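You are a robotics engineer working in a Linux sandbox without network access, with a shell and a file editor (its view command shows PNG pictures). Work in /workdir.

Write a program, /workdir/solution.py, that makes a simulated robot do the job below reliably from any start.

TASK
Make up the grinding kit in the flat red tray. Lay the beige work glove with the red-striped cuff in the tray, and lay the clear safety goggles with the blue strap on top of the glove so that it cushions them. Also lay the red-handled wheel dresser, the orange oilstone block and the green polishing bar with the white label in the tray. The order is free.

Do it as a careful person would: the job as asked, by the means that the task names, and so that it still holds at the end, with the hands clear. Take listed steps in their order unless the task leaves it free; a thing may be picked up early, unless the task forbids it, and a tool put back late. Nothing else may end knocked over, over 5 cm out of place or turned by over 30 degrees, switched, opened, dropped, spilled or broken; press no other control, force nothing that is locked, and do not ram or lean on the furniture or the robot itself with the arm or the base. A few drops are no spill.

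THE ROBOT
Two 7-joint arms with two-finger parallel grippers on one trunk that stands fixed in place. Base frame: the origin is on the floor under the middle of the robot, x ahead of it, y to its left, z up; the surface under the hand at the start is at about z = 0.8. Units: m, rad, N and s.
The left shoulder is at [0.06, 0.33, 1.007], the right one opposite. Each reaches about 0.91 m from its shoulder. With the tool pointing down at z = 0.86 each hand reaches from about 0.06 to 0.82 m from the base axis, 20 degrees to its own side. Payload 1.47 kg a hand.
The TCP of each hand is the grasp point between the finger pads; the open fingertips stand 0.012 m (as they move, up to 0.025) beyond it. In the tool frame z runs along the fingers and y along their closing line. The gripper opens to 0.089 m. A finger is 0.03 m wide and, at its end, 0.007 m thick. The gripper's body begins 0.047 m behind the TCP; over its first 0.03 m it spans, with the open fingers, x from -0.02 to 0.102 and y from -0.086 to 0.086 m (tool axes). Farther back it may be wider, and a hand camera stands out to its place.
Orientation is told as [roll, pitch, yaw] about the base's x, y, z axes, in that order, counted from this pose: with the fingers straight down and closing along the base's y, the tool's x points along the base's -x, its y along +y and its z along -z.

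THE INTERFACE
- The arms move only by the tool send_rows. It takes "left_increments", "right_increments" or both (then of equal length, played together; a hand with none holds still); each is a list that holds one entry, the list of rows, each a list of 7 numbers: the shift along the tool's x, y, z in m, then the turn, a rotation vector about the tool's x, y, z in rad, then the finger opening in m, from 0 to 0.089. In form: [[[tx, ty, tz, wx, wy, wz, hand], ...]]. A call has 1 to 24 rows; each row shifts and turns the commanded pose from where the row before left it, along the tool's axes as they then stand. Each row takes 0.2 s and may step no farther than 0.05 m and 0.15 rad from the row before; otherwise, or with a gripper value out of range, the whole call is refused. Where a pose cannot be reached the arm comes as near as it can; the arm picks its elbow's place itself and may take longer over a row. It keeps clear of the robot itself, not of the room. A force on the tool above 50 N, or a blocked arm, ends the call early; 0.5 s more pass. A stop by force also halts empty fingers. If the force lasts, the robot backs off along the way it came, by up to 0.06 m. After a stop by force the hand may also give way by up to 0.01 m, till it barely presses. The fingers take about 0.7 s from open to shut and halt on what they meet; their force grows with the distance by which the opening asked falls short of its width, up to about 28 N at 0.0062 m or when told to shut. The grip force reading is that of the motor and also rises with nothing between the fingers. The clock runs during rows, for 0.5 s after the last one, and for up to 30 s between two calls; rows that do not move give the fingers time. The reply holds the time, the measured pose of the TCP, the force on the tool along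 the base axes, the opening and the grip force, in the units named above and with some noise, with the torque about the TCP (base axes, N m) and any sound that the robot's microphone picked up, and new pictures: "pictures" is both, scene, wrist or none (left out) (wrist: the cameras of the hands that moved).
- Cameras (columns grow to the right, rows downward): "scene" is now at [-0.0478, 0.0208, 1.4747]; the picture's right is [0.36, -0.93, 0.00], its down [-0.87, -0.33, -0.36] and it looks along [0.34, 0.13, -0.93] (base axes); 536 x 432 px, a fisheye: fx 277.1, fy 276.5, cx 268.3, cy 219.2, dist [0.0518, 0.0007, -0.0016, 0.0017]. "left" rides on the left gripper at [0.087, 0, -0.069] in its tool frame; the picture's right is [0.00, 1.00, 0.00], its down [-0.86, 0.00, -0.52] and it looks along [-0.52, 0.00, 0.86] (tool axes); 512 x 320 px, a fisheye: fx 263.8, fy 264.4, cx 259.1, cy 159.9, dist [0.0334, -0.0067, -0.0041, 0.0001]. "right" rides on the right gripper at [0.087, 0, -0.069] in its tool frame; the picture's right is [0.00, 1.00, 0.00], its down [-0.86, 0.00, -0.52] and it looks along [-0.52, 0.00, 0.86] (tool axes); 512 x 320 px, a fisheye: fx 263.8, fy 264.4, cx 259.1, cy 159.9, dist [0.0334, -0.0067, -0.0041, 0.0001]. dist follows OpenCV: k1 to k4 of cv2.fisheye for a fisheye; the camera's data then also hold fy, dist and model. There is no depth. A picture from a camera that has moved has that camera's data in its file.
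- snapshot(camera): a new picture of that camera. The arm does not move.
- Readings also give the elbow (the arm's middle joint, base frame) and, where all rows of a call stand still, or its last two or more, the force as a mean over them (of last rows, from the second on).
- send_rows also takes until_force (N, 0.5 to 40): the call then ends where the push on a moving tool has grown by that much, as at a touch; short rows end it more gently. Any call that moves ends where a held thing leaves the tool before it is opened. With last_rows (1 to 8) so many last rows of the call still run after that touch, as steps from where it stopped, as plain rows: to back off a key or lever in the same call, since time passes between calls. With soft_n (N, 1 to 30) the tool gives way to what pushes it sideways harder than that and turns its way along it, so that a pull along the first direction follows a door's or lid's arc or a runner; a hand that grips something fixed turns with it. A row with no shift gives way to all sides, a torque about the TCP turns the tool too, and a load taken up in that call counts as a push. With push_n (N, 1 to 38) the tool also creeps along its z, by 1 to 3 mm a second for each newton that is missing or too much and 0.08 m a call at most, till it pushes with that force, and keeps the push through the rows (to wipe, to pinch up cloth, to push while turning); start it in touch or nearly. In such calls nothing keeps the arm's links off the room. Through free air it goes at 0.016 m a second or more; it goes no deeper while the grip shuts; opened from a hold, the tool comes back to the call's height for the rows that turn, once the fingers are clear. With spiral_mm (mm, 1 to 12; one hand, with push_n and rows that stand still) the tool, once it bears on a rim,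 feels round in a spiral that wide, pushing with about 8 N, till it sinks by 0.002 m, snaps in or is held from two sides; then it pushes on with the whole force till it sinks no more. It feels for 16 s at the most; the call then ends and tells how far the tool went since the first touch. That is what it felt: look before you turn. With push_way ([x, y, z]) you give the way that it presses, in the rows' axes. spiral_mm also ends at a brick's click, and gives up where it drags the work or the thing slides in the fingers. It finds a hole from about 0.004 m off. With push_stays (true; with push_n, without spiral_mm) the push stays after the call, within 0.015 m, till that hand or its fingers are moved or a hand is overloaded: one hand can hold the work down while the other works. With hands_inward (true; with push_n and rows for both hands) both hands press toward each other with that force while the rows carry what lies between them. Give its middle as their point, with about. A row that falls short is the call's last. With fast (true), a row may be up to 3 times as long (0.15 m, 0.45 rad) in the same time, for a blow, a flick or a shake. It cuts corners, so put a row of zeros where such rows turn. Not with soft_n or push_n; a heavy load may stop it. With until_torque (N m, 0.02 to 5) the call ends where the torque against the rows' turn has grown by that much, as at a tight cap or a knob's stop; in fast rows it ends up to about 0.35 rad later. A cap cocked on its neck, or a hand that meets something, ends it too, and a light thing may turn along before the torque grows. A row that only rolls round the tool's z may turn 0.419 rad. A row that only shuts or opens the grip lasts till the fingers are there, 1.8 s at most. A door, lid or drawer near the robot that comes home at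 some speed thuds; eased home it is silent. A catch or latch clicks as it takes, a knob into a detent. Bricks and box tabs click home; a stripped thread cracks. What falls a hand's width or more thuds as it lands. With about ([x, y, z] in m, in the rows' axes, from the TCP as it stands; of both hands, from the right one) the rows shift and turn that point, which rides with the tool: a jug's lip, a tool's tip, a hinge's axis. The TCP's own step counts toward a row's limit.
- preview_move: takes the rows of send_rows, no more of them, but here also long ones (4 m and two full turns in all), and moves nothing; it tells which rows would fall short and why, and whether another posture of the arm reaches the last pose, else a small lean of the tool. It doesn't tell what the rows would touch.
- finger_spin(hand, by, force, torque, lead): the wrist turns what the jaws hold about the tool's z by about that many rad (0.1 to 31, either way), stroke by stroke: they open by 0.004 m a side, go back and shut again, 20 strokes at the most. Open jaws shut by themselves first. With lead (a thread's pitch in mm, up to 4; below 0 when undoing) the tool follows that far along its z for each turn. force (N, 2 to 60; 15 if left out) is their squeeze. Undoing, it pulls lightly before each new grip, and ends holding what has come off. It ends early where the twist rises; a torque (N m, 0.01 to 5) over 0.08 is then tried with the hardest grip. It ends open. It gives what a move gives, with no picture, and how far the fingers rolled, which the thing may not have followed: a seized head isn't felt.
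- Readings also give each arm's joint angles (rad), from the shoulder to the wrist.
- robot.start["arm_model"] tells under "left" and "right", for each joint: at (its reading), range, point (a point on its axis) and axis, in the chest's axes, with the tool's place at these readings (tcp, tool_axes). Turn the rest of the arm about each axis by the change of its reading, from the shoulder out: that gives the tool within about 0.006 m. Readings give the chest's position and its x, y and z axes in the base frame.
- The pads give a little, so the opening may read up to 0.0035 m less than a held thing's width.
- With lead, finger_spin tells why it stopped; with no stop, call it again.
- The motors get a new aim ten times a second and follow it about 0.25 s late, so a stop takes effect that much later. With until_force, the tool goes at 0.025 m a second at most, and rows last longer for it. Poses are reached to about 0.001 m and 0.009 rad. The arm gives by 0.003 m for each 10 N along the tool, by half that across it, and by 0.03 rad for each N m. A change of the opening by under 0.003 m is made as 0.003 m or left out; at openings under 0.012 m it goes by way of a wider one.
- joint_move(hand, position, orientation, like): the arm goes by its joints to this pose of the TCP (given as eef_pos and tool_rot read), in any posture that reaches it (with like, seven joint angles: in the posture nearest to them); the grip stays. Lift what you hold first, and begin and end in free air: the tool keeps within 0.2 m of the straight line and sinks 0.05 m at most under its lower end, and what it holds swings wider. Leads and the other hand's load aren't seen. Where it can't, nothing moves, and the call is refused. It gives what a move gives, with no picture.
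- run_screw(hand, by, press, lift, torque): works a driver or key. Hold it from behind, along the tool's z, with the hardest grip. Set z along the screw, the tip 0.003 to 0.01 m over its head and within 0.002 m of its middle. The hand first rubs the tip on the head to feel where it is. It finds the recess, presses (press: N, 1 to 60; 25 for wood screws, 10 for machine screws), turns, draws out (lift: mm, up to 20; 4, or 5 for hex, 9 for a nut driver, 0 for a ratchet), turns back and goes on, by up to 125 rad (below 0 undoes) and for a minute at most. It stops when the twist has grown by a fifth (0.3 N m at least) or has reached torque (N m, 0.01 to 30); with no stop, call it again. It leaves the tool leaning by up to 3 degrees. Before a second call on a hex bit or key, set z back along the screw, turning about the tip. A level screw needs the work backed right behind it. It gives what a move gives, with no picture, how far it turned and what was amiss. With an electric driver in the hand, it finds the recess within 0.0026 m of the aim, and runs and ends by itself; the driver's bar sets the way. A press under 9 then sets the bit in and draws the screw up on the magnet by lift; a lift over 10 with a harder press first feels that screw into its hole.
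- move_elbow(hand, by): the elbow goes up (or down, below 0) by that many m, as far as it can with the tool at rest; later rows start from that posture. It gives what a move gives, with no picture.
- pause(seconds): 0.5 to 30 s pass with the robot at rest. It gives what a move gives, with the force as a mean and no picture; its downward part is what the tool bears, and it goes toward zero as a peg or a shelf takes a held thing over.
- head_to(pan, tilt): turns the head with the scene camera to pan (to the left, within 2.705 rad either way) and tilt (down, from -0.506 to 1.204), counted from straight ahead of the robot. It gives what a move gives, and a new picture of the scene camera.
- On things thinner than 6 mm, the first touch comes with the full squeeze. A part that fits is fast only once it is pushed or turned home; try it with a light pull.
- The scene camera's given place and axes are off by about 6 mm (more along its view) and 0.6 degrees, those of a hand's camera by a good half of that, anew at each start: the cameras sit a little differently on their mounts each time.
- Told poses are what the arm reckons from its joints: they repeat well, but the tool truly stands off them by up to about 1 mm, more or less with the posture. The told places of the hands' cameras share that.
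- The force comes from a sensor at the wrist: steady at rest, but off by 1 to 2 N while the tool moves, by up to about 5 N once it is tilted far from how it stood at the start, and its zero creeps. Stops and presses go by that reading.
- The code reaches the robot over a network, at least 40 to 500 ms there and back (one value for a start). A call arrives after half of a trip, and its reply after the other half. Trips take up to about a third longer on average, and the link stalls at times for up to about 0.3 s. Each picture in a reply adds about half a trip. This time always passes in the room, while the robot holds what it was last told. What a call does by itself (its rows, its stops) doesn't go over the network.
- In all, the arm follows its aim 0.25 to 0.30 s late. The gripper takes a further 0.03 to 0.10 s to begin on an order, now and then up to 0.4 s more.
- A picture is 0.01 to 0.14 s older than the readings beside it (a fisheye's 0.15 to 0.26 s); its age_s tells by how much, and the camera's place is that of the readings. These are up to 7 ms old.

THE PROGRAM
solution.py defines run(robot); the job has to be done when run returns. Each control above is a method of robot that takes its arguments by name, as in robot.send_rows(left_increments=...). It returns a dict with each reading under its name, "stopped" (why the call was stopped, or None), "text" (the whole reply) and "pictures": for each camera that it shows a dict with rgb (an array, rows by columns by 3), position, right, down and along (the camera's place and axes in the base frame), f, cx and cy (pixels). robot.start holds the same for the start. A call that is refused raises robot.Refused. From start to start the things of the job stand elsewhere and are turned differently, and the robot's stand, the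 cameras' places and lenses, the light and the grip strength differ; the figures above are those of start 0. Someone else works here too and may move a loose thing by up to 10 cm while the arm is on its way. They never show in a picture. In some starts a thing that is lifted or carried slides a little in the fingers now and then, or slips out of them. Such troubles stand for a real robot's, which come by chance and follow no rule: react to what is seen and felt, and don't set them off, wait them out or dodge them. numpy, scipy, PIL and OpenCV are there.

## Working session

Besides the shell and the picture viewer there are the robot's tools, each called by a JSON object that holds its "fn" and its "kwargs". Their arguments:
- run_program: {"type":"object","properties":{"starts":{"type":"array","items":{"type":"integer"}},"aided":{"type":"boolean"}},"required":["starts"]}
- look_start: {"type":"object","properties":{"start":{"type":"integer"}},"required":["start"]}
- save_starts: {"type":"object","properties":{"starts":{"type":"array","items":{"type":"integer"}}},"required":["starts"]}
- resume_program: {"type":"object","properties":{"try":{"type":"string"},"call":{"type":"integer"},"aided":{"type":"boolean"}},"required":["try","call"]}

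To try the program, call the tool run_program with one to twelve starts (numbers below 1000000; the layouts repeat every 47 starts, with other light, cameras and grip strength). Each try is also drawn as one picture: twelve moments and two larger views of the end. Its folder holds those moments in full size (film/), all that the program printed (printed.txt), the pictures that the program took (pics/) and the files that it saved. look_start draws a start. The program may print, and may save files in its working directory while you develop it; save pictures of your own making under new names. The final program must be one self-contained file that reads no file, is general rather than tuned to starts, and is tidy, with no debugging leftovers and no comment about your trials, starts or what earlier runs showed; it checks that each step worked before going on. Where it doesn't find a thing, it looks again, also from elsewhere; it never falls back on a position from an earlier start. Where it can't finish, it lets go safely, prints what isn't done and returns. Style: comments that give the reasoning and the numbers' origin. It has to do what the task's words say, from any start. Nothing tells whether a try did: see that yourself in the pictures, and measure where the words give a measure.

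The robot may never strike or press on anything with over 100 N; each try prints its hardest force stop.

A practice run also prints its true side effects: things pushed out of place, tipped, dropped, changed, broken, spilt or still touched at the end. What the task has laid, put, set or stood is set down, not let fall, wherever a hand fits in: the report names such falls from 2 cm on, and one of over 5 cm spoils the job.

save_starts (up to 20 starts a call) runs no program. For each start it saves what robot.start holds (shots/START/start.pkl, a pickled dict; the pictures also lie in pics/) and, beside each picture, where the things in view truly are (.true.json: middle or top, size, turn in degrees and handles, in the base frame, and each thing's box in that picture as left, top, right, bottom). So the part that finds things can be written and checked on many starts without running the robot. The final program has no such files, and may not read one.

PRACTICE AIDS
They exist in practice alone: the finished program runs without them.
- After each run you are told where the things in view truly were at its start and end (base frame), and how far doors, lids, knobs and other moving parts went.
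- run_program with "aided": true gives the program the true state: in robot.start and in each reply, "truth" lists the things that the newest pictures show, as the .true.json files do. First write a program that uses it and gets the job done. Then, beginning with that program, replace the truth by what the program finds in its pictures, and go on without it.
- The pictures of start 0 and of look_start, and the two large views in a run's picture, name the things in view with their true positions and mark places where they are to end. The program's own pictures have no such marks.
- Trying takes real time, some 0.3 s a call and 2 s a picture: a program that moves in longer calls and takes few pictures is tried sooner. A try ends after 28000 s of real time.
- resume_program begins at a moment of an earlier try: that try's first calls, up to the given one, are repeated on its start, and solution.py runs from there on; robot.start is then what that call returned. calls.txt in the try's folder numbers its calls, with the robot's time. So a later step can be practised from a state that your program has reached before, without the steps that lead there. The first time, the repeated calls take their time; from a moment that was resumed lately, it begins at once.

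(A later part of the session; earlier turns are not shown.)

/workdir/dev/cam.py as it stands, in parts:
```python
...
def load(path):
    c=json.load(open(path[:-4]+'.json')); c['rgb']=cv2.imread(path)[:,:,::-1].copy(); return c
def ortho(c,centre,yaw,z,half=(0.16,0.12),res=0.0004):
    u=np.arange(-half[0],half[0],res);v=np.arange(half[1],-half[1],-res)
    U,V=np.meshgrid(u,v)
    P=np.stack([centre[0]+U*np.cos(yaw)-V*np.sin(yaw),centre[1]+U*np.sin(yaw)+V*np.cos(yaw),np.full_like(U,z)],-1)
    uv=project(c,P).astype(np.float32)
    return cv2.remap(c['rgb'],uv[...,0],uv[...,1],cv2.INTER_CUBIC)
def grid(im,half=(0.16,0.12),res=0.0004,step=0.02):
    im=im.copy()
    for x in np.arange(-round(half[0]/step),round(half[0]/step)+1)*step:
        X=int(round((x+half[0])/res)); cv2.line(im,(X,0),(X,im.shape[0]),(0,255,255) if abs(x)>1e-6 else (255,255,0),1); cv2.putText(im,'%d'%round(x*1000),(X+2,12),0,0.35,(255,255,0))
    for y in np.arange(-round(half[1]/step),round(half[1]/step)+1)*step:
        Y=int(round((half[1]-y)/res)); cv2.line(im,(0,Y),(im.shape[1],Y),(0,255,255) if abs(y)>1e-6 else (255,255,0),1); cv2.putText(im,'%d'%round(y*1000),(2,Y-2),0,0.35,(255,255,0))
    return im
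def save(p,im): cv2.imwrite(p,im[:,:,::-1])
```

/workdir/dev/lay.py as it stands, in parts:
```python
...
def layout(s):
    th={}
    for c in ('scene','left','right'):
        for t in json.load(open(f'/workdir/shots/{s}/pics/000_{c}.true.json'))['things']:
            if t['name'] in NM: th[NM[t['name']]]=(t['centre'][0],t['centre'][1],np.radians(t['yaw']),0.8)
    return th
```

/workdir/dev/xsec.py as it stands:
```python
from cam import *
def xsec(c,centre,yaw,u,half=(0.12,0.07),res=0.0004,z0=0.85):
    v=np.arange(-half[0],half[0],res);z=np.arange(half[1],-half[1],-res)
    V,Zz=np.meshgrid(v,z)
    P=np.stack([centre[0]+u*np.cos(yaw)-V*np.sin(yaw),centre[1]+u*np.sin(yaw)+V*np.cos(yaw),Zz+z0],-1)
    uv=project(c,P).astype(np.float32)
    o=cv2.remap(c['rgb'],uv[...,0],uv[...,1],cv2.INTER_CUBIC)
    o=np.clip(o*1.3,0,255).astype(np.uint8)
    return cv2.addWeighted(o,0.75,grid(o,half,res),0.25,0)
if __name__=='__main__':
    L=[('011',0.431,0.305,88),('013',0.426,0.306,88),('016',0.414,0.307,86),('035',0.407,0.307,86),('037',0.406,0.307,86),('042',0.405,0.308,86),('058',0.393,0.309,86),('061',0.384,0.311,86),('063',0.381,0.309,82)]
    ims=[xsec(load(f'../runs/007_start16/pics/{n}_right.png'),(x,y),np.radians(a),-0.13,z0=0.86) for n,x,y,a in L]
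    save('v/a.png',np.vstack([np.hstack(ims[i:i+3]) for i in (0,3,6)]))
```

View /workdir/start0/pics/000_scene.png

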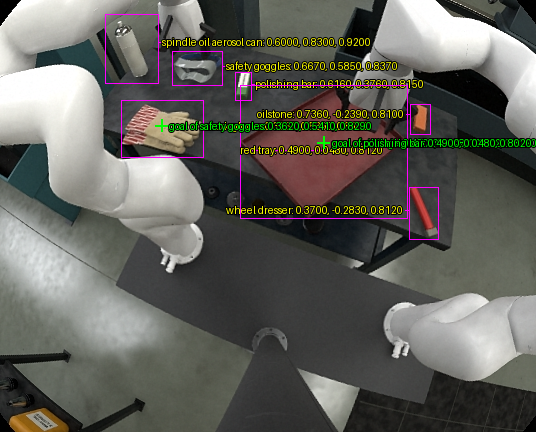

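View /workdir/start0/pics/000_left.png

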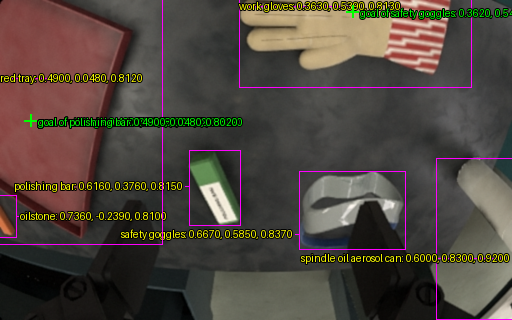

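```bash
cd /workdir; grep '^>' runs/018_start0/log.txt | cut -c1-170; ls runs/018_start0 runs/018_start0/film; cat dev/xs.py; cat dev/x1.py
```

```text
>hang in -11 z 46 211 tilt 79 F [-0.1, 0.5, -1.8] T [-0.07, -0.02, 0.0] w 28.1 [0.453 0.536 1.005]
>over in 73 z 47 208 tilt 77 F [-0.6, 0.0, -1.6] T [-0.04, -0.07, 0.0] w 27.1 [0.523 0.533 0.999]
>down 7.4 in 11 z -16 67 tilt 0 F [0.1, 0.0, 0.3] T [0.03, -0.06, 0.01] w 27.1 [0.415 0.539 0.858]
>roll 0.35 in 3 z -17 70 tilt 0 F [1.7, 0.3, 2.9] T [0.0, -0.18, -0.01] w 26.9 [0.417 0.538 0.861]
>roll 0.20 in 3 z -13 71 tilt 0 F [-0.1, -0.1, 6.5] T [0.18, -0.12, 0.11] w 26.9 [0.423 0.538 0.864]
>roll 0.05 in 5 z -8 70 tilt 0 F [0.1, -0.9, 9.8] T [0.24, -0.13, -0.03] w 26.5 [0.431 0.538 0.865]
>roll -0.10 in 11 z -6 70 tilt 0 F [-2.8, -2.5, 15.7] T [0.53, 0.08, 0.05] w 26.0 [0.438 0.537 0.865]
>roll -0.25 in 17 z -10 71 tilt 0 F [-1.5, -1.5, 18.8] T [-0.03, 0.31, 0.08] w 26.0 [0.446 0.537 0.863]
>roll 0.20 in 10 z -9 71 tilt 0 F [-1.9, 0.3, 19.2] T [0.25, -0.16, -0.17] w 26.0 [0.423 0.539 0.863]
>   open in 2 z -15 67 tilt 0 F [-0.4, -0.1, -0.3] T [-0.02, -0.04, 0.01] w 59.6 [0.422 0.538 0.864]
>   shut in 15 z -15 67 tilt 0 F [0.3, 0.1, -0.1] T [-0.01, -0.08, 0.0] w 31.5 [0.422 0.538 0.864]
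>roll 0.35 in 17 z -14 64 tilt 0 F [-1.8, 1.4, 16.6] T [-0.2, -0.51, -0.34] w 31.5 [0.418 0.539 0.86 ]
>   open in 12 z 0 26 tilt 0 F [-0.3, 0.2, 0.1] T [-0.03, -0.04, -0.01] w 59.6 [0.418 0.538 0.859]
>   shut in 12 z 0 26 tilt 0 F [-0.4, 0.3, -0.1] T [-0.04, -0.07, -0.01] w 0.0 [0.418 0.538 0.859]
>roll 0.45 in 10 z 0 26 tilt 0 F [2.0, 0.4, 3.6] T [-0.02, -0.15, -0.04] w 0.0 [0.409 0.536 0.85 ]
>   open in -7 z 0 26 tilt 0 F [1.0, 1.4, 2.0] T [0.01, -0.01, -0.03] w 60.5 [0.409 0.536 0.85 ]
>   shut in -4 z 0 26 tilt 0 F [0.4, -0.5, 1.3] T [0.0, -0.06, -0.01] w 0.0 [0.409 0.535 0.85 ]
>roll 0.52 in -4 z 0 26 tilt 0 F [0.0, 0.2, 0.0] T [-0.02, -0.03, -0.01] w 0.0 [0.407 0.538 0.853]
>   open in -18 z 0 26 tilt 0 F [-0.3, 0.0, 3.2] T [-0.03, 0.04, -0.01] w 60.5 [0.407 0.538 0.854]
>   shut in -17 z 0 26 tilt 0 F [-0.6, 0.1, -0.1] T [-0.01, -0.09, -0.01] w 0.0 [0.406 0.538 0.853]
>roll 0.60 in -17 z 0 26 tilt 0 F [-0.8, 0.0, -0.2] T [-0.01, -0.12, 0.0] w 0.0 [0.406 0.538 0.854]
>   open in -30 z 0 26 tilt 0 F [1.0, 1.4, 2.3] T [0.03, -0.03, -0.02] w 60.5 [0.406 0.539 0.855]
>   shut in -28 z 0 26 tilt 0 F [-0.3, 0.0, -0.1] T [0.0, -0.05, 0.0] w 0.0 [0.406 0.539 0.854]
>roll 0.70 in -28 z 0 26 tilt 0 F [-0.8, 0.3, -0.3] T [-0.03, -0.11, -0.02] w 0.0 [0.401 0.539 0.851]
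>   open in -40 z 0 26 tilt 0 F [2.0, 0.7, 2.4] T [0.03, -0.02, 0.0] w 60.7 [0.402 0.54  0.853]
>   shut in -39 z 0 26 tilt 0 F [-0.3, -0.2, 0.2] T [0.02, -0.03, 0.02] w 0.0 [0.401 0.538 0.852]
runs/018_start0:
calls.txt
film
film.png
log.txt
pics
printed.txt
solution.py
view_001_left.pkl

runs/018_start0/film:
00_0s.png
01_15s.png
02_32s.png
03_43s.png
04_58s.png
05_70s.png
06_93s.png
07_107s.png
08_121s.png
09_138s.png
10_163s.png
11_182s.png
import sys,glob,pickle; sys.path.insert(0,'dev')
from cam import *
from xsec import xsec
ims=[]
fs=sorted(glob.glob(f'runs/{sys.argv[1]}*/view_*_right.pkl'))
g=pickle.load(open(fs[0],'rb'))['truth']['glove']
for f in fs[int(sys.argv[2]):int(sys.argv[3])]:
    d=pickle.load(open(f,'rb'))
    im=xsec(d['picture'],g['centre'],np.radians(g['yaw']),float(sys.argv[4]),half=(0.11,0.075),res=0.0005,z0=0.855)
    cv2.putText(im,f[-18:-10],(200,290),0,0.5,(255,255,0)); ims.append(im)
while len(ims)%3: ims.append(ims[0]*0)
save('dev/v/a.png',np.vstack([np.hstack(ims[i:i+3]) for i in range(0,len(ims),3)]))


def gt(job):
    t=[t for t in job.readings['truth'] if t['name']=='work gloves'][0]
    return Place(*t['centre'][:2],np.radians(t['yaw']),BENCH),t
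def fold2(side,towards,edge,slide,end,squeeze=0.002):
    out,x_axis=side*EY,np.cos(towards)*EX
    def pose(tip,inner):
        opening=np.linalg.norm(tip-inner); along=np.cross(x_axis,tip-inner)/opening; along*=-np.sign(along[2])
        return ((tip+inner)/2-overhang(opening)*along,np.stack([x_axis,np.cross(along,x_axis),along],1),opening)
    outer=(edge+0.010)*out+0.006*UP; inner=outer-0.0857*out+0.020*UP
    first=pose(outer,inner)
    outer=outer-0.016*out; inner=inner-0.016*out
    r=np.hypot(edge-FOLD_LINE,0.007); line=outer-(edge-FOLD_LINE)*out+0.007*UP
    closing=[pose(outer-by*out,inner) for by in (0,0,0,0,0.004,0.004)]
    angles=np.linspace(-0.15,end,int((end+0.15)/0.1)+1)
    rolling=[pose(line-(0.004-squeeze+slide*np.clip(a+0.15,0,1))*out+(r-squeeze)*(np.cos(a)*out+np.sin(a)*UP),inner) for a in angles]
    return first,closing,rolling,line-(0.004-squeeze+slide)*out
def _run(robot):
    job=Job(robot); job.survey(); h='left'
    job.inspect(h,'glove')
    for slide,end,push in ((0.004,1.2,8),(0.004,1.45,8),(0.0,1.45,8),(0.008,1.45,8),(0.004,1.45,14),(0.004,1.0,8)):
      for side,edge in ((-1,0.075),(1,0.080)):
        g,_=gt(job); job.places['glove']=g
        towards=0 if abs(posture(h,pose_at(g,(np.zeros(3),tool_axes(0))))[3])<np.pi/2 else np.pi
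        first,closing,rolling,line=fold2(side,towards,edge,slide,end)
        def rep(tag):
            p,t=gt(job); o=to_own(g,[p.x,p.y,BENCH])
            return '%s in %.0f top %.0f F %s w %.1f|'%(tag,-side*o[1]*1000,(t['foot_top_z'][1]-0.8)*1000,np.round(job.readings[h+'_force']).astype(int).tolist(),job.width(h)*1000)
        s=pose_at(g,first)
        job.reach(h,[raised(s,0.035)],opening=first[2]); 
        dz=job.lower(h,s,beyond=0.008)
        s2=pose_at(g,closing[0])
        job.reach(h,[raised(s,dz+0.004),raised(s2,dz+0.004),raised(s2,dz+0.001)],step=0.004); L=[rep('side')]
        job.play(h,closing,push_n=push); L.append(rep('sq'))
        st=job.play(h,rolling,push_n=push); L.append(rep('roll')+(st[:18] if st else ''))
        position,axes=job.pose(h); out=rot(UP,g.yaw)@(side*EY)
        job.reach(h,[(position+0.003*out+0.012*UP,axes)],step=0.004); L.append(rep('off'))
        pick=strip_grip(side,towards,0); at=pose_at(g,(pick[0]+(line[1]-side*FOLD_LINE)*EY,pick[1]))
        job.reach(h,[raised(at,0.033)],step=0.01,opening=WIDEST); L.append(rep('up'))
        if gt(job)[1]['foot_top_z'][1]>0.83:
            job.places['glove']=place_on(g,Place(0,-side*0.015,0,0)); job.smooth(h,pick,[side]); L.append(rep('flat'))
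        print('>',side,slide,end,push,' '.join(L),'dyaw %.0f'%np.degrees(wrap(gt(job)[0].yaw-g.yaw)))
_run0=_run
```

```bash
cd /workdir; cat shots/10/pics/000_scene.true.json | head -80; python3 dev/lay.py 2>&1 | head -30; cat dev/lay.py
```

```text
{"time_s": 0.0, "things": [{"name": "work gloves", "centre": [0.539, 0.402, 0.813], "size": [0.27, 0.161, 0.026], "yaw": 94.0, "tilt": 0, "foot_top_z": [0.8, 0.826], "box": [220, 171, 298, 215]}, {"name": "tray", "top": [0.612, -0.069, 0.802], "size": [0.408, 0.288], "yaw": 176.0}, {"name": "safety goggles", "centre": [0.818, 0.453, 0.837], "size": [0.164, 0.159, 0.076], "yaw": -119.0, "tilt": 1, "foot_top_z": [0.799, 0.876], "box": [267, 134, 298, 157]}, {"name": "wheel dresser", "centre": [0.604, -0.298, 0.812], "size": [0.15, 0.036, 0.023], "yaw": 170.0, "tilt": 0, "foot_top_z": [0.8, 0.823], "box": [442, 234, 461, 273]}, {"name": "oilstone", "centre": [0.81, -0.323, 0.81], "size": [0.12, 0.04, 0.02], "yaw": 170.0, "tilt": 0, "foot_top_z": [0.8, 0.82], "box": [454, 200, 470, 218]}, {"name": "polishing bar", "centre": [0.715, 0.236, 0.815], "size": [0.12, 0.035, 0.03], "yaw": -110.0, "tilt": 0, "foot_top_z": [0.8, 0.83], "box": [303, 162, 333, 186]}, {"name": "red tray", "centre": [0.612, -0.069, 0.812], "size": [0.42, 0.3, 0.025], "yaw": 176.0, "tilt": 0, "foot_top_z": [0.8, 0.825], "box": [322, 168, 436, 304]}]}import json,glob,numpy as np
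NM={'red tray':'tray','work gloves':'glove','safety goggles':'goggles','polishing bar':'bar','oilstone':'stone','wheel dresser':'dresser','spindle oil aerosol can':'can'}
def layout(s):
    th={}
    for c in ('scene','left','right'):
        for t in json.load(open(f'/workdir/shots/{s}/pics/000_{c}.true.json'))['things']:
            if t['name'] in NM: th[NM[t['name']]]=(t['centre'][0],t['centre'][1],np.radians(t['yaw']),0.8)
    return th
```

```bash
cd /workdir; for r in 013 014 015 016 017; do echo == $r; ls runs/$r*/ | grep -c right.pkl; grep '^>' runs/$r*/log.txt | cut -c1-150 | head -14; done; cat dev/xsec.py; grep -n -i "top\|z0\.[0-9]*-" runs/008*/printed.txt | head -20
```

```text
== 013
0
> -1 0.004 1.2 8 side in 4 top 26 F [0, 1, 0] w 88.9| sq in 5 top 26 F [3, -1, 7] w 85.5| roll in 20 top 69 F [3, -1, 10] w 59.3| off in 26 top 26 F [
> 1 0.004 1.2 8 side in 3 top 26 F [0, 0, 0] w 88.9| sq in 9 top 26 F [-1, 0, 5] w 85.5| roll in 22 top 68 F [-1, 1, 14] w 59.5| off in 17 top 26 F [0
> -1 0.004 1.45 8 side in 3 top 26 F [0, 0, 0] w 88.9| sq in 5 top 26 F [3, 0, 6] w 86.1| roll in 29 top 69 F [6, -1, 13] w 51.5| off in 25 top 26 F [
> 1 0.004 1.45 8 side in 6 top 26 F [0, 0, 0] w 88.9| sq in 13 top 26 F [-4, 0, 8] w 84.8| roll in 26 top 68 F [-2, 2, 17] w 52.8| off in 30 top 26 F 
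> -1 0.0 1.45 8 side in 2 top 26 F [1, 0, 1] w 88.9| sq in 5 top 26 F [3, 0, 7] w 85.5| roll in 23 top 64 F [0, -1, 2] w 53.3|stopped in row 15  off i
> 1 0.0 1.45 8 side in 5 top 26 F [0, 0, 0] w 88.9| sq in 10 top 26 F [-4, 1, 9] w 86.1| roll in 18 top 66 F [0, 1, 6] w 53.3|stopped in row 15  off i
> -1 0.008 1.45 8 side in 6 top 26 F [1, 0, 0] w 88.9| sq in 7 top 27 F [2, 0, 7] w 87.1| roll in 26 top 70 F [4, -1, 16] w 49.7| off in 31 top 26 F [
> 1 0.008 1.45 8 side in 1 top 26 F [-1, 0, 0] w 88.9| sq in 5 top 26 F [-3, 0, 6] w 86.3| roll in 22 top 68 F [-4, 1, 23] w 47.3| off in 24 top 26 F 
> -1 0.004 1.45 14 side in 6 top 26 F [1, 0, 0] w 88.9| sq in 6 top 26 F [4, -2, 11] w 88.4| roll in 15 top 54 F [-1, 0, 2] w 59.5|stopped in row 12  
> 1 0.004 1.45 14 side in 2 top 26 F [0, 0, -1] w 88.9| sq in 9 top 26 F [-2, 1, 9] w 85.5| roll in 27 top 67 F [-1, 0, 6] w 49.9|stopped in row 15  o
> -1 0.004 1.0 8 side in 6 top 26 F [1, 0, 0] w 88.9| sq in 7 top 27 F [2, -2, 7] w 86.3| roll in 18 top 67 F [2, -1, 9] w 62.9| off in 30 top 26 F [-
> 1 0.004 1.0 8 side in 3 top 26 F [-1, 0, 0] w 88.9| sq in 8 top 26 F [-2, 1, 6] w 85.5| roll in 16 top 67 F [-1, 0, 2] w 62.9|stopped in row 11  off
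== 014
13
>side in 4 z [ 0. 26.] F [-0.1, 0.3, 0.3] w 88.9 g 0.0 [[-17.4, 25.2], [69.1, 4.8]] 10
>sq in 4 z [ 0. 27.] F [2.0, 0.8, 6.0] w 86.1 g 9.7 [[-15.8, 25.2], [67.9, 5.0]] 11
>roll 2  in 5 z [-4. 38.] F [3.0, 0.8, 7.8] w 83.7 g 6.7 [[-15.4, 25.5], [67.7, 15.5]] 12
>roll 4  in 6 z [-7. 48.] F [2.1, -0.2, 8.8] w 81.6 g 5.9 [[-15.9, 25.1], [65.7, 24.7]] 13
>roll 6 stopped in row 4 (left hand): the held thing left  in 11 z [ 0. 26.] F [0.2, 0.0, -0.5] w 75.9 g 0.0 [[-14.5, 27.1], [61.0, 35.6]] 14
>roll 8  in 11 z [-1. 27.] F [-2.9, -0.3, 6.4] w 72.8 g 2.5 [[-14.0, 25.8], [56.8, 42.6]] 15
>roll 10  in 6 z [-1. 28.] F [-2.8, -0.1, 3.9] w 68.1 g 1.3 [[-13.8, 22.0], [49.9, 46.2]] 17
>roll 12  in 2 z [-1. 28.] F [-2.7, -0.4, 4.4] w 62.9 g 1.8 [[-12.5, 17.6], [42.9, 47.4]] 19
>roll 14  in -1 z [-1. 28.] F [-2.1, -0.7, 3.0] w 56.7 g 0.7 [[-10.2, 14.0], [35.7, 47.2]] 21
>roll 16  in -3 z [ 0. 26.] F [-2.3, -0.3, 5.6] w 53.3 g 0.4 [[-7.7, 14.1], [33.1, 48.4]] 23
>off in -3 z [ 0. 26.] F [0.7, -0.6, 1.8] w 52.8 g 0.0 [[-6.3, 18.0], [34.0, 52.0]] 25
>off in -2 z [ 0. 26.] F [-0.1, 0.0, -1.1] w 51.5 g 0.0 [[-8.5, 32.9], [30.9, 66.0]] 27
>up in -2 z [ 0. 26.] F [0.3, 0.0, -0.2] w 88.9 g 0.1 [[-26.4, 75.9], [62.5, 75.8]] 28
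>side in 5 z [ 0. 26.] F [-0.2, -0.1, -0.4] w 88.9 g 0.1 [[73.8, 6.3], [-12.8, 26.4]] 31
== 015
0
> -1 0.01 1.15 dz 0.1 roll in 10 z 0 26 F [0, 0, 0]| off in 10 z 0 26 F [0, 0, 0]| out in 10 z 0 26 F [0, 0, 0]| dyaw -1
> 1 0.01 1.15 dz -0.1 roll in 8 z 0 26 F [0, 0, 0]| off in 8 z 0 26 F [0, 0, -1]| out in 8 z 0 26 F [0, 0, 0]| dyaw -2
> -1 0.01 1.35 dz -0.4 roll in 10 z 0 26 F [0, 0, 0]| off in 10 z 0 26 F [0, 0, 0]| out in 10 z 0 26 F [0, 0, 0]| dyaw -1
> 1 0.01 1.35 dz -0.4 roll in 9 z 0 26 F [0, 0, 0]| off in 9 z 0 26 F [0, 0, -1]| out in 9 z 0 26 F [0, 0, -1]| dyaw -1
> -1 0.02 1.15 dz 0.1 roll in 15 z 0 26 F [0, 0, 0]| off in 15 z 0 26 F [0, 0, 0]| out in 15 z 0 26 F [0, 0, 0]| dyaw -2
> 1 0.02 1.15 dz -0.2 roll in 19 z 0 26 F [0, 0, 0]| off in 19 z 0 26 F [0, 0, -1]| out in 19 z 0 26 F [0, 0, -1]| dyaw -3
> -1 0.02 1.0 dz -0.5 roll in 18 z 0 26 F [0, 0, 0]| off in 18 z 0 26 F [0, 0, 0]| out in 18 z 0 26 F [0, 0, 0]| dyaw -2
> 1 0.02 1.0 dz -1.0 roll in 17 z 0 26 F [0, 0, -1]| off in 17 z 0 26 F [0, 0, -1]| out in 17 z 0 26 F [0, 0, -1]| dyaw -3
> -1 0.004 1.2 dz -1.3 roll in 5 z 0 26 F [0, 0, 0]| off in 5 z 0 26 F [0, 0, 0]| out in 5 z 0 26 F [0, 0, 0]| dyaw 0
> 1 0.004 1.2 dz 0.2 roll in 2 z 0 26 F [0, 0, -1]| off in 2 z 0 26 F [0, 0, -1]| out in 2 z 0 26 F [0, 0, -1]| dyaw 0
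== 016
0
> -1 (0.003, 0.008, 0.75, 0.008, 1.2) dz -1.4 roll in 20 z -10 55 F [1, 0, 1]|stopped in row 13 (left hand): the hel off in 20 z 0 26 F [0, 0, 0]| up 
> 1 (0.003, 0.008, 0.75, 0.008, 1.2) dz -1.3 roll in 20 z 0 26 F [0, 0, 0]| off in 20 z 0 26 F [0, 0, 0]| up in 20 z 0 26 F [0, 0, 0]| dyaw -3
> -1 (0.003, 0.004, 0.75, 0.005, 1.2) dz -1.2 roll in 19 z 0 26 F [0, 0, 0]|stopped in row 15 (left hand): the hel off in 19 z 0 26 F [0, 0, -1]| up i
> 1 (0.003, 0.004, 0.75, 0.005, 1.2) dz -1.4 roll in 20 z -17 58 F [-1, 1, 0]|stopped in row 14 (left hand): the hel off in 18 z 0 26 F [0, 0, 0]| up 
> -1 (0.0045, 0.008, 0.75, 0.008, 1.2) dz -1.4 roll in 21 z 0 26 F [0, 0, 0]|stopped in row 15 (left hand): the hel off in 21 z 0 26 F [0, 0, -1]| up 
> 1 (0.0045, 0.008, 0.75, 0.008, 1.2) dz -1.6 roll in 21 z -17 57 F [-1, 2, 2]|stopped in row 13 (left hand): the hel off in 22 z 0 26 F [0, 0, 0]| up
> -1 (0.003, 0.008, 0.6, 0.01, 1.2) dz -1.2 roll in 25 z -10 54 F [1, 0, 0]|stopped in row 14 (left hand): the hel off in 25 z 0 26 F [0, 0, -1]| up i
> 1 (0.003, 0.008, 0.6, 0.01, 1.2) dz -1.2 roll in 18 z -12 48 F [0, 0, 0]|stopped in row 13 (left hand): the hel off in 19 z 0 26 F [0, 0, 0]| up in 
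> -1 (0.003, 0.008, 0.9, 0.005, 1.3) dz -1.4 roll in 24 z -13 62 F [0, -1, 0]|stopped in row 18 (left hand): the hel off in 26 z 0 26 F [0, 0, -1]| up
> 1 (0.003, 0.008, 0.9, 0.005, 1.3) dz -1.2 roll in 17 z 0 26 F [0, 0, 0]| off in 17 z 0 26 F [0, 0, 0]| up in 17 z 0 26 F [0, 0, 0]| dyaw -3
== 017
0
> B -1 (0.003, 0.006, 0.75, 0.008, 1.2) roll in 16 z 0 26 F [0, 0, 0]| s in 16 z 0 26 F [0, 0, 0]| s in 16 z 0 26 F [0, 0, 0]| s in 16 z 0 26 F [0, 0,
> B 1 (0.003, 0.006, 0.9, 0.008, 1.2) roll in 15 z 0 26 F [0, 0, 0]| s in 15 z 0 26 F [0, 0, 0]| s in 15 z 0 26 F [0, 0, 0]| s in 15 z 0 26 F [0, 0, 0
> B -1 (0.003, 0.006, 1.05, 0.008, 1.2) roll in 22 z 0 26 F [0, 0, -1]| s in 22 z 0 26 F [0, 0, -1]| s in 22 z 0 26 F [0, 0, -1]| s in 22 z 0 26 F [0,
> C 1 (0.003, 0.006, 0.8, 0.014, 1.2) roll in 18 z 0 26 F [0, 0, 0]| off in 18 z 0 26 F [0, 0, 0]| up in 18 z 0 26 F [0, 0, 0]|
> C -1 (0.003, 0.006, 0.8, 0.014, 1.2) roll in 17 z 0 26 F [0, 0, 0]| off in 17 z 0 26 F [0, 0, -1]| up in 17 z 0 26 F [0, 0, 0]|
> A 1 None roll in 7 z 0 26 F [0, 0, 0]| roll in 10 z 0 26 F [0, 0, -1]| roll in 10 z 0 26 F [0, 0, -1]| roll in 10 z 0 26 F [0, 0, -1]| roll in 10 z 
> A -1 None roll in 3 z 0 26 F [0, 0, 0]| roll in 6 z 0 27 F [0, 0, 0]| roll in 7 z 0 26 F [0, 0, 0]| roll in 7 z 0 26 F [0, 0, 0]| roll in 7 z 0 26 F
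from cam import *
def xsec(c,centre,yaw,u,half=(0.12,0.07),res=0.0004,z0=0.85):
    v=np.arange(-half[0],half[0],res);z=np.arange(half[1],-half[1],-res)
    V,Zz=np.meshgrid(v,z)
    P=np.stack([centre[0]+u*np.cos(yaw)-V*np.sin(yaw),centre[1]+u*np.sin(yaw)+V*np.cos(yaw),Zz+z0],-1)
    uv=project(c,P).astype(np.float32)
    o=cv2.remap(c['rgb'],uv[...,0],uv[...,1],cv2.INTER_CUBIC)
    o=np.clip(o*1.3,0,255).astype(np.uint8)
    return cv2.addWeighted(o,0.75,grid(o,half,res),0.25,0)
if __name__=='__main__':
    L=[('011',0.431,0.305,88),('013',0.426,0.306,88),('016',0.414,0.307,86),('035',0.407,0.307,86),('037',0.406,0.307,86),('042',0.405,0.308,86),('058',0.393,0.309,86),('061',0.384,0.311,86),('063',0.381,0.309,82)]
    ims=[xsec(load(f'../runs/007_start16/pics/{n}_right.png'),(x,y),np.radians(a),-0.13,z0=0.86) for n,x,y,a in L]
    save('v/a.png',np.vstack([np.hstack(ims[i:i+3]) for i in (0,3,6)]))
1:jm t 5.7 p [0.5393, 0.4022, 0.9999] r [0.0, 0.002, -1.499] F [-0.1, 0.1, 0.1] T [-0.02, -0.02, 0.0] w 0.0889 g 0.1 q [0.171, 0.031, -0.325, 1.911, 0.009, 1.201, 1.487] STOP None
2:jm t 11.6 p [0.554, 0.1824, 0.9006] r [0.0, -0.649, 1.644] F [0.0, 0.0, 0.0] T [0.01, -0.01, 0.0] w 0.0889 g 0.0 q [0.356, 0.71, 0.449, 1.48, 0.403, 0.665, 1.871] STOP None
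4:touch t 17.8 p [0.5776, 0.4043, 0.8274] r [-0.232, -0.004, -1.501] F [-0.3, 0.3, 0.9] T [-0.01, 0.0, 0.01] w 0.0889 g 0.7 q [0.108, 0.529, -0.291, 1.728, 0.14, 1.14, 1.405] STOP stopped in row 11 (left hand): the force on the tool changed by as much as was asked; the commanded pose now lies on the row's line, as far along as the tool got
5:squeeze t 20.0 p [0.575, 0.4045, 0.8309] r [-0.262, 0.0, -1.501] F [1.8, 0.7, 6.5] T [-0.08, 0.18, 0.02] w 0.0785 g 9.7 q [0.108, 0.539, -0.293, 1.702, 0.134, 1.185, 1.41] STOP None
7:rolled t 22.2 p [0.5641, 0.4036, 0.8515] r [0.169, 0.0, -1.501] F [2.8, 0.5, 12.6] T [-0.07, 0.19, -0.04] w 0.0655 g 7.1 q [0.161, 0.199, -0.311, 2.218, 0.133, 0.569, 1.395] STOP None
9:off t 24.8 p [0.5688, 0.4039, 0.8516] r [0.145, 0.002, -1.501] F [-0.3, -0.2, 0.9] T [-0.03, 0.04, 0.0] w 0.0629 g 0.7 q [0.159, 0.222, -0.311, 2.178, 0.134, 0.611, 1.396] STOP stopped in row 3 (left hand): the held thing left the tool; the commanded pose is now the measured one
10:up t 26.7 p [0.5668, 0.4048, 0.8885] r [0.004, 0.0, -1.501] F [-0.1, 0.1, -0.4] T [-0.01, -0.01, 0.0] w 0.0889 g 0.0 q [0.157, 0.234, -0.321, 1.998, 0.093, 0.918, 1.428] STOP None
12:flat t 31.2 p [0.6325, 0.4084, 0.8472] r [-0.002, -0.002, -1.501] F [-0.1, -0.1, 0.1] T [0.01, -0.02, 0.0] w 0.0889 g 0.1 q [0.108, 0.504, -0.286, 1.737, 0.173, 0.927, 1.393] STOP None
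15:touch t 40.4 p [0.4895, 0.4004, 0.8274] r [0.231, 0.001, -1.522] F [-0.8, 0.0, 0.2] T [-0.02, -0.07, 0.0] w 0.0889 g 0.4 q [0.171, 0.017, -0.333, 2.562, 0.089, 0.335, 1.377] STOP stopped in row 11 (left hand): the force on the tool changed by as much as was asked; the commanded pose now lies on the row's line, as far along as the tool got
16:squeeze t 43.2 p [0.4957, 0.401, 0.8302] r [0.278, -0.002, -1.515] F [-4.6, -0.1, 8.5] T [0.11, -0.27, 0.01] w 0.0788 g 10.9 q [0.169, 0.017, -0.326, 2.578, 0.133, 0.274, 1.347] STOP None
18:rolled t 46.5 p [0.5224, 0.4025, 0.8575] r [-0.41, 0.0, -1.512] F [-2.8, -0.3, 16.2] T [0.04, 0.03, 0.06] w 0.0603 g 9.2 q [0.127, 0.463, -0.312, 1.745, 0.091, 1.365, 1.41] STOP None
20:off t 48.6 p [0.5121, 0.4011, 0.8589] r [-0.422, -0.002, -1.518] F [-0.7, 0.4, 1.4] T [-0.05, -0.02, 0.04] w 0.0577 g 0.0 q [0.133, 0.435, -0.314, 1.782, 0.082, 1.367, 1.408] STOP stopped in row 4 (left hand): the held thing left the tool; the commanded pose is now the measured one
21:up t 50.5 p [0.507, 0.4019, 0.888] r [0.0, 0.0, -1.518] F [0.0, -0.1, -0.2] T [0.01, 0.0, 0.01] w 0.0884 g 0.1 q [0.175, 0.047, -0.335, 2.231, 0.019, 0.867, 1.449] STOP None
23:flat t 55.1 p [0.4424, 0.398, 0.8477] r [0.0, 0.0, -1.517] F [0.0, 0.2, -0.2] T [-0.03, 0.01, 0.0] w 0.0884 g 0.2 q [0.159, -0.08, -0.337, 2.505, -0.04, 0.714, 1.48] STOP None
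26:touch t 62.6 p [0.5872, 0.4035, 0.8275] r [-0.23, 0.0, -1.553] F [0.4, 0.2, 1.1] T [-0.03, 0.03, 0.02] w 0.0889 g 0.3 q [0.106, 0.557, -0.283, 1.684, 0.127, 1.152, 1.37] STOP stopped in row 11 (left hand): the force on the tool changed by as much as was asked; the commanded pose now lies on the row's line, as far along as the tool got
27:squeeze t 64.8 p [0.5839, 0.4029, 0.8312] r [-0.26, -0.003, -1.552] F [2.6, -0.2, 6.9] T [0.0, 0.13, 0.06] w 0.0785 g 9.7 q [0.105, 0.564, -0.283, 1.66, 0.126, 1.199, 1.372] STOP None
29:rolled t 68.8 p [0.5527, 0.4036, 0.8608] r [0.608, -0.002, -1.553] F [0.6, 0.1, 1.3] T [0.0, -0.13, 0.05] w 0.0452 g 0.1 q [-0.23, 0.106, 0.244, 2.438, 1.372, -0.038, 0.211] STOP stopped in row 15 (left hand): the held thing left the tool; the commanded pose is now the measured one
31:off t 70.9 p [0.5543, 0.4026, 0.8704] r [0.606, -0.002, -1.553] F [0.0, 0.0, -1.0] T [0.0, -0.07, 0.02] w 0.0452 g 0.0 q [-0.197, 0.072, 0.199, 2.473, 1.159, -0.021, 0.419] STOP None
32:up t 72.9 p [0.5772, 0.4035, 0.8885] r [-0.002, -0.004, -1.553] F [0.0, 0.3, -0.2] T [-0.04, 0.0, 0.01] w 0.0889 g 0.0 q [0.003, 0.26, -0.157, 1.951, 0.052, 0.937, 1.408] STOP None
34:straddle t 76.0 p [0.5757, 0.4021, 0.8548] r [0.0, 0.009, -1.554] F [-0.1, 0.0, 0.0] T [0.0, -0.01, 0.01] w 0.0889 g 0.1 q [0.009, 0.304, -0.154, 1.997, 0.051, 0.843, 1.415] STOP None
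```

```bash
cd /workdir; ls runs/008*/pics | tr '\n' ' '; python3 dev/xs.py 014 7 13 -0.13; sed -n 24,34p runs/008*/printed.txt | cut -c1-160; grep -n "fold_strip\|grip<move_glove\|PICTURE" runs/012*/log.txt | sed -n 1,60p | sed -E 's/ q \[[^]]*\]//; s/ +/ /g' | cut -c1-140 | tail -22
```

```text
000_left.json 000_left.png 000_right.json 000_right.png 000_scene.json 000_scene.png 011_right.json 011_right.png 015_right.json 015_right.png 016_left.json 016_left.png 020_right.json 020_right.png 029_right.json 029_right.png 033_right.json 033_right.png 034_left.json 034_left.png 038_right.json 038_right.png 047_right.json 047_right.png 050_right.json 050_right.png 051_left.json 051_left.png 055_right.json 055_right.png 057_right.json 057_right.png 060_right.json 060_right.png 062_right.json 062_right.png 064_left.json 064_left.png 065_scene.json 065_scene.png 067_right.json 067_right.png 069_right.json 069_right.png 072_right.json 072_right.png 074_right.json 074_right.png 079_right.json 079_right.png 081_left.json 081_left.png    TRUTH work gloves [0.548, 0.402, 0.813] 91.0 0 [0.8, 0.826]
===== -1 1.35
touch t 62.6 p [0.5872, 0.4035, 0.8275] r [-0.23, 0.0, -1.553] F [0.4, 0.2, 1.1] T [-0.03, 0.03, 0.02] w 0.0889 g 0.3 q [0.106, 0.557, -0.283, 1.684, 0.127, 1.1
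squeeze t 64.8 p [0.5839, 0.4029, 0.8312] r [-0.26, -0.003, -1.552] F [2.6, -0.2, 6.9] T [0.0, 0.13, 0.06] w 0.0785 g 9.7 q [0.105, 0.564, -0.283, 1.66, 0.126, 
   TRUTH work gloves [0.543, 0.402, 0.813] 91.0 0 [0.8, 0.826]
rolled t 68.8 p [0.5527, 0.4036, 0.8608] r [0.608, -0.002, -1.553] F [0.6, 0.1, 1.3] T [0.0, -0.13, 0.05] w 0.0452 g 0.1 q [-0.23, 0.106, 0.244, 2.438, 1.372, -
   TRUTH work gloves [0.53, 0.403, 0.826] 90.0 0 [0.783, 0.869]
off t 70.9 p [0.5543, 0.4026, 0.8704] r [0.606, -0.002, -1.553] F [0.0, 0.0, -1.0] T [0.0, -0.07, 0.02] w 0.0452 g 0.0 q [-0.197, 0.072, 0.199, 2.473, 1.159, -0
up t 72.9 p [0.5772, 0.4035, 0.8885] r [-0.002, -0.004, -1.553] F [0.0, 0.3, -0.2] T [-0.04, 0.0, 0.01] w 0.0889 g 0.0 q [0.003, 0.26, -0.157, 1.951, 0.052, 0.9
   TRUTH work gloves [0.53, 0.403, 0.826] 90.0 0 [0.783, 0.869]
straddle t 76.0 p [0.5757, 0.4021, 0.8548] r [0.0, 0.009, -1.554] F [-0.1, 0.0, 0.0] T [0.0, -0.01, 0.01] w 0.0889 g 0.1 q [0.009, 0.304, -0.154, 1.997, 0.051, 
68: 57 114.8 l lower<fold_strip<move_glove n10 u3.0 p [0.395, 0.5376, 0.8276] r [0.23, 0.0, -1.62] F [-1.3, -0.2, 1.0] w 0.0888 STOP stopped
69: 58 117.1 l fold_strip<move_glove<put n8 p8 p [0.4032, 0.5388, 0.8323] r [0.29, 0.0, -1.62] F [-2.9, 0.2, 6.9] w 0.0736 
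70: 59 120.9 l fold_strip<move_glove<put n15 p8 p [0.4393, 0.5369, 0.859] r [-0.64, 0.01, -1.62] F [-3.9, 0.1, 16.2] w 0.0453 
71: 60 122.6 l reach<fold_strip<move_glove n4 p [0.4366, 0.5355, 0.8636] r [-0.64, 0.0, -1.62] F [-0.3, 0.3, -0.2] w 0.0432 STOP stopped in 
72: 61 123.7 l reach<fold_strip<move_glove n2 p [0.4359, 0.5367, 0.8706] r [-0.65, 0.0, -1.62] F [-0.6, 0.2, -0.2] w 0.0432 
73: 62 125.4 l reach<fold_strip<move_glove n5 p [0.4155, 0.5373, 0.8887] r [0.0, 0.0, -1.63] F [-0.1, 0.3, 0.1] w 0.0888 
74: 63 127.5 l lower<grip<move_glove n7 u3.0 p [0.4166, 0.5373, 0.855] r [0.0, -0.0, -1.62] F [-0.2, 0.3, 0.0] w 0.0888 
75: 64 128.8 l set_fingers<grip<move_glove n1 p [0.4188, 0.5372, 0.8579] r [0.01, -0.0, -1.62] F [0.4, -1.1, 5.0] w 0.0347 
93: 82 181.7 PICTURE left look<view<inspect glove(0.557 0.058 151 z0.803-0.829 t0) tray(0.490 0.048 150 z0.800-0.825 t0) goggles(0.667 0.585
96: 84 186.6 PICTURE left look<view<inspect glove(0.557 0.058 151 z0.803-0.829 t0) tray(0.490 0.048 150 z0.800-0.825 t0) goggles(0.667 0.585
99: 86 189.5 PICTURE left look<approach<put glove(0.557 0.058 151 z0.803-0.829 t0) tray(0.490 0.048 150 z0.800-0.825 t0) goggles(0.667 0.585
110: 96 209.1 PICTURE scene survey<search<plan glove(0.557 0.058 151 z0.803-0.829 t0) tray(0.490 0.048 150 z0.800-0.825 t0) goggles(0.667 0.
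114: 99 216.5 PICTURE left look<view<inspect glove(0.557 0.058 151 z0.803-0.829 t0) tray(0.490 0.048 150 z0.800-0.825 t0) goggles(0.667 0.58
117:101 219.2 PICTURE left look<approach<put glove(0.557 0.058 151 z0.803-0.829 t0) tray(0.490 0.048 150 z0.800-0.825 t0) goggles(0.667 0.58
131:115 254.1 PICTURE left look<view<inspect glove(0.557 0.058 151 z0.803-0.829 t0) tray(0.490 0.048 150 z0.800-0.825 t0) goggles(0.667 0.58
136:119 263.9 PICTURE right look<view<inspect glove(0.557 0.058 151 z0.803-0.829 t0) tray(0.490 0.048 150 z0.800-0.825 t0) goggles(0.667 0.5
139:121 266.7 PICTURE right look<approach<put glove(0.557 0.058 151 z0.803-0.829 t0) tray(0.490 0.048 150 z0.800-0.825 t0) goggles(0.667 0.5
154:136 306.8 PICTURE right look<view<inspect glove(0.557 0.058 151 z0.803-0.829 t0) tray(0.490 0.048 150 z0.800-0.825 t0) goggles(0.667 0.5
157:138 311.5 PICTURE right look<view<inspect glove(0.557 0.058 151 z0.803-0.829 t0) tray(0.490 0.048 150 z0.800-0.825 t0) goggles(0.667 0.5
160:140 314.2 PICTURE right look<approach<put glove(0.557 0.058 151 z0.803-0.829 t0) tray(0.490 0.048 150 z0.800-0.825 t0) goggles(0.667 0.5
175:155 343.7 PICTURE right look<view<inspect glove(0.557 0.058 151 z0.803-0.829 t0) tray(0.490 0.048 150 z0.800-0.825 t0) goggles(0.667 0.5
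180:159 353.7 PICTURE left look<view<inspect glove(0.557 0.058 151 z0.803-0.829 t0) tray(0.490 0.048 150 z0.800-0.825 t0) goggles(0.667 0.58
```

View /workdir/dev/v/a.png

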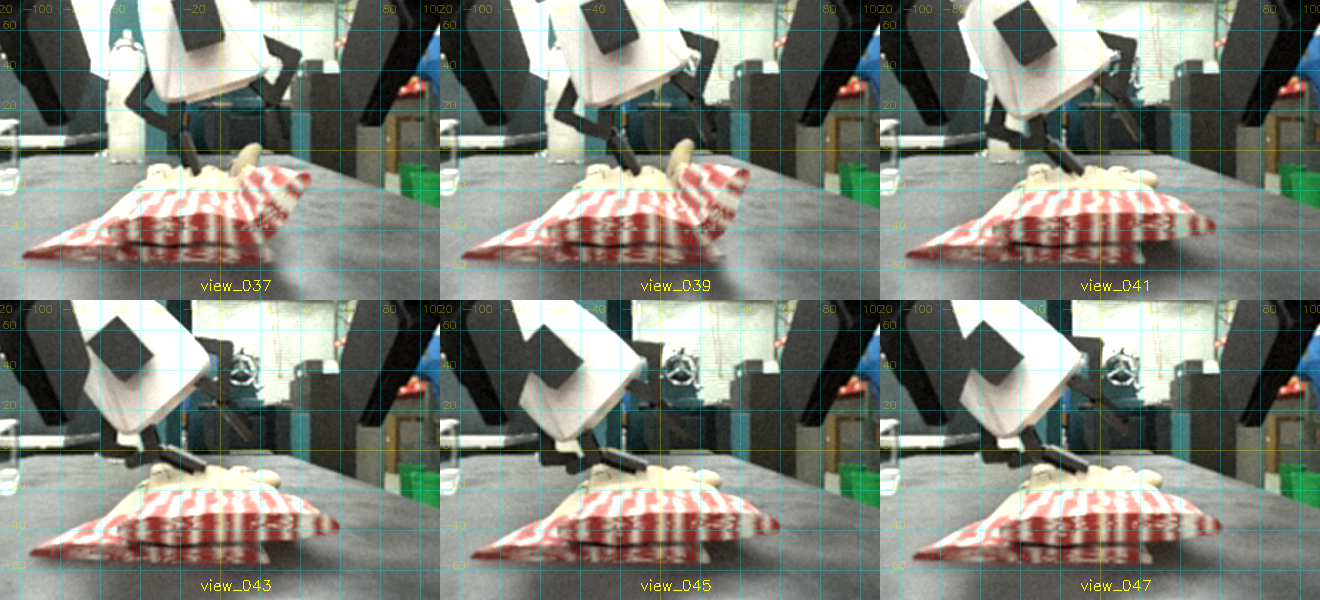

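```bash
cd /workdir; cat > dev/g2.py <<'E'
import sys,glob,pickle; sys.path.insert(0,'dev')
from cam import *
fs=sorted(glob.glob('runs/012*/view_*_left.pkl'))
ims=[]
for f in fs:
    d=pickle.load(open(f,'rb'))
    if 'glove' in d['truth']: print(f[-17:],d['where'],d['truth']['glove']['centre'],d['truth']['glove']['yaw'],np.round(d['picture']['position'],3))
d=pickle.load(open(fs[1],'rb')); g=d['truth']['glove']
half=(0.16,0.11)
im=ortho(d['picture'],g['centre'],np.radians(g['yaw']),0.813,half,0.0003)
save('dev/v/a.png',cv2.addWeighted(im,0.7,grid(im,half,0.0003,0.01),0.3,0))
E
python3 dev/g2.py | head -12; python3 - <<'E'
import sys; sys.path.insert(0,'/workdir/dev')
from lay import *
for s in range(20):
    t=layout(s); print(s,' '.join('%s(%.2f %.2f %d)'%(k[:4],t[k][0],t[k][1],np.degrees(t[k][2])) for k in ('glove','goggles','bar','tray') if k in t))
E
```

```text
view_006_left.pkl look<view<inspect [0.363, 0.539, 0.813] -88.0 [0.555 0.223 1.186]
view_008_left.pkl look<view<inspect [0.363, 0.539, 0.813] -88.0 [0.357 0.692 1.117]
view_010_left.pkl look<approach<put [0.363, 0.539, 0.813] -88.0 [0.302 0.622 0.936]
view_023_left.pkl look<view<inspect [0.385, 0.538, 0.813] -90.0 [0.357 0.693 1.115]
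view_025_left.pkl look<approach<put [0.385, 0.538, 0.813] -90.0 [0.327 0.623 0.935]
view_038_left.pkl look<view<inspect [0.411, 0.538, 0.813] -91.0 [0.385 0.692 1.115]
view_040_left.pkl look<approach<put [0.411, 0.538, 0.813] -91.0 [0.354 0.624 0.935]
view_053_left.pkl look<view<inspect [0.437, 0.536, 0.813] -93.0 [0.413 0.691 1.116]
view_055_left.pkl look<approach<put [0.437, 0.536, 0.813] -93.0 [0.383 0.624 0.936]
view_082_left.pkl look<view<inspect [0.557, 0.058, 0.816] 151.0 [ 0.622 -0.028  1.203]
view_084_left.pkl look<view<inspect [0.557, 0.058, 0.816] 151.0 [0.72  0.406 1.028]
view_086_left.pkl look<approach<put [0.557, 0.058, 0.816] 151.0 [0.698 0.4   0.942]
0 glov(0.36 0.54 -88) gogg(0.67 0.58 -85) bar(0.62 0.38 -163) tray(0.49 0.05 150)
1 glov(0.46 0.44 53) gogg(0.77 0.41 74) bar(0.69 0.20 -26) tray(0.68 -0.05 10)
2 glov(0.50 0.30 50) gogg(0.80 0.35 -8) bar(0.72 0.15 84) tray(0.62 -0.16 -90)
3 glov(0.42 0.23 174) gogg(0.48 0.44 23) bar(0.72 0.21 168) tray(0.57 -0.11 -1)
4 glov(0.46 0.26 18) gogg(0.77 0.51 81) bar(0.77 0.30 -61) tray(0.54 -0.13 -76)
5 glov(0.46 0.41 -74) gogg(0.81 0.49 -146) bar(0.76 0.20 115) tray(0.69 -0.10 -88)
6 glov(0.43 0.33 76) gogg(0.80 0.31 50) bar(0.81 0.08 117) tray(0.52 -0.15 2)
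7 glov(0.51 0.22 -16) gogg(0.71 0.46 -42) bar(0.88 0.15 -132) tray(0.62 -0.08 -176)
8 glov(0.47 0.14 156) gogg(0.68 0.44 81) bar(0.77 0.05 -104) tray(0.56 -0.21 89)
9 glov(0.53 0.38 3) gogg(0.78 0.59 -179) bar(0.74 0.27 -98) tray(0.77 -0.08 9)
10 glov(0.54 0.40 94) gogg(0.82 0.45 -119) bar(0.71 0.24 -110) tray(0.61 -0.07 176)
11 glov(0.44 0.37 -104) gogg(0.67 0.59 69) bar(0.64 0.24 41) tray(0.74 -0.03 179)
12 glov(0.53 0.25 -172) gogg(0.63 0.57 174) bar(0.82 0.24 -131) tray(0.62 -0.09 171)
13 glov(0.49 0.55 -113) gogg(0.74 0.51 170) bar(0.67 0.27 103) tray(0.65 -0.03 -88)
14 glov(0.47 0.25 90) gogg(0.76 0.35 -179) bar(0.63 0.28 86) tray(0.67 -0.11 14)
15 glov(0.55 0.44 -73) gogg(0.79 0.45 18) bar(0.80 0.17 80) tray(0.55 -0.12 5)
16 glov(0.43 0.30 88) gogg(0.79 0.56 8) bar(0.70 0.29 -27) tray(0.66 -0.06 174)
17 glov(0.49 0.30 36) gogg(0.78 0.51 -33) bar(0.84 0.27 -38) tray(0.56 -0.08 17)
18 glov(0.47 0.35 -100) gogg(0.60 0.64 -106) bar(0.68 0.45 -138) tray(0.65 -0.01 -170)
19 glov(0.42 0.36 161) gogg(0.71 0.46 57) bar(0.74 0.22 -41) tray(0.53 -0.10 -88)
```

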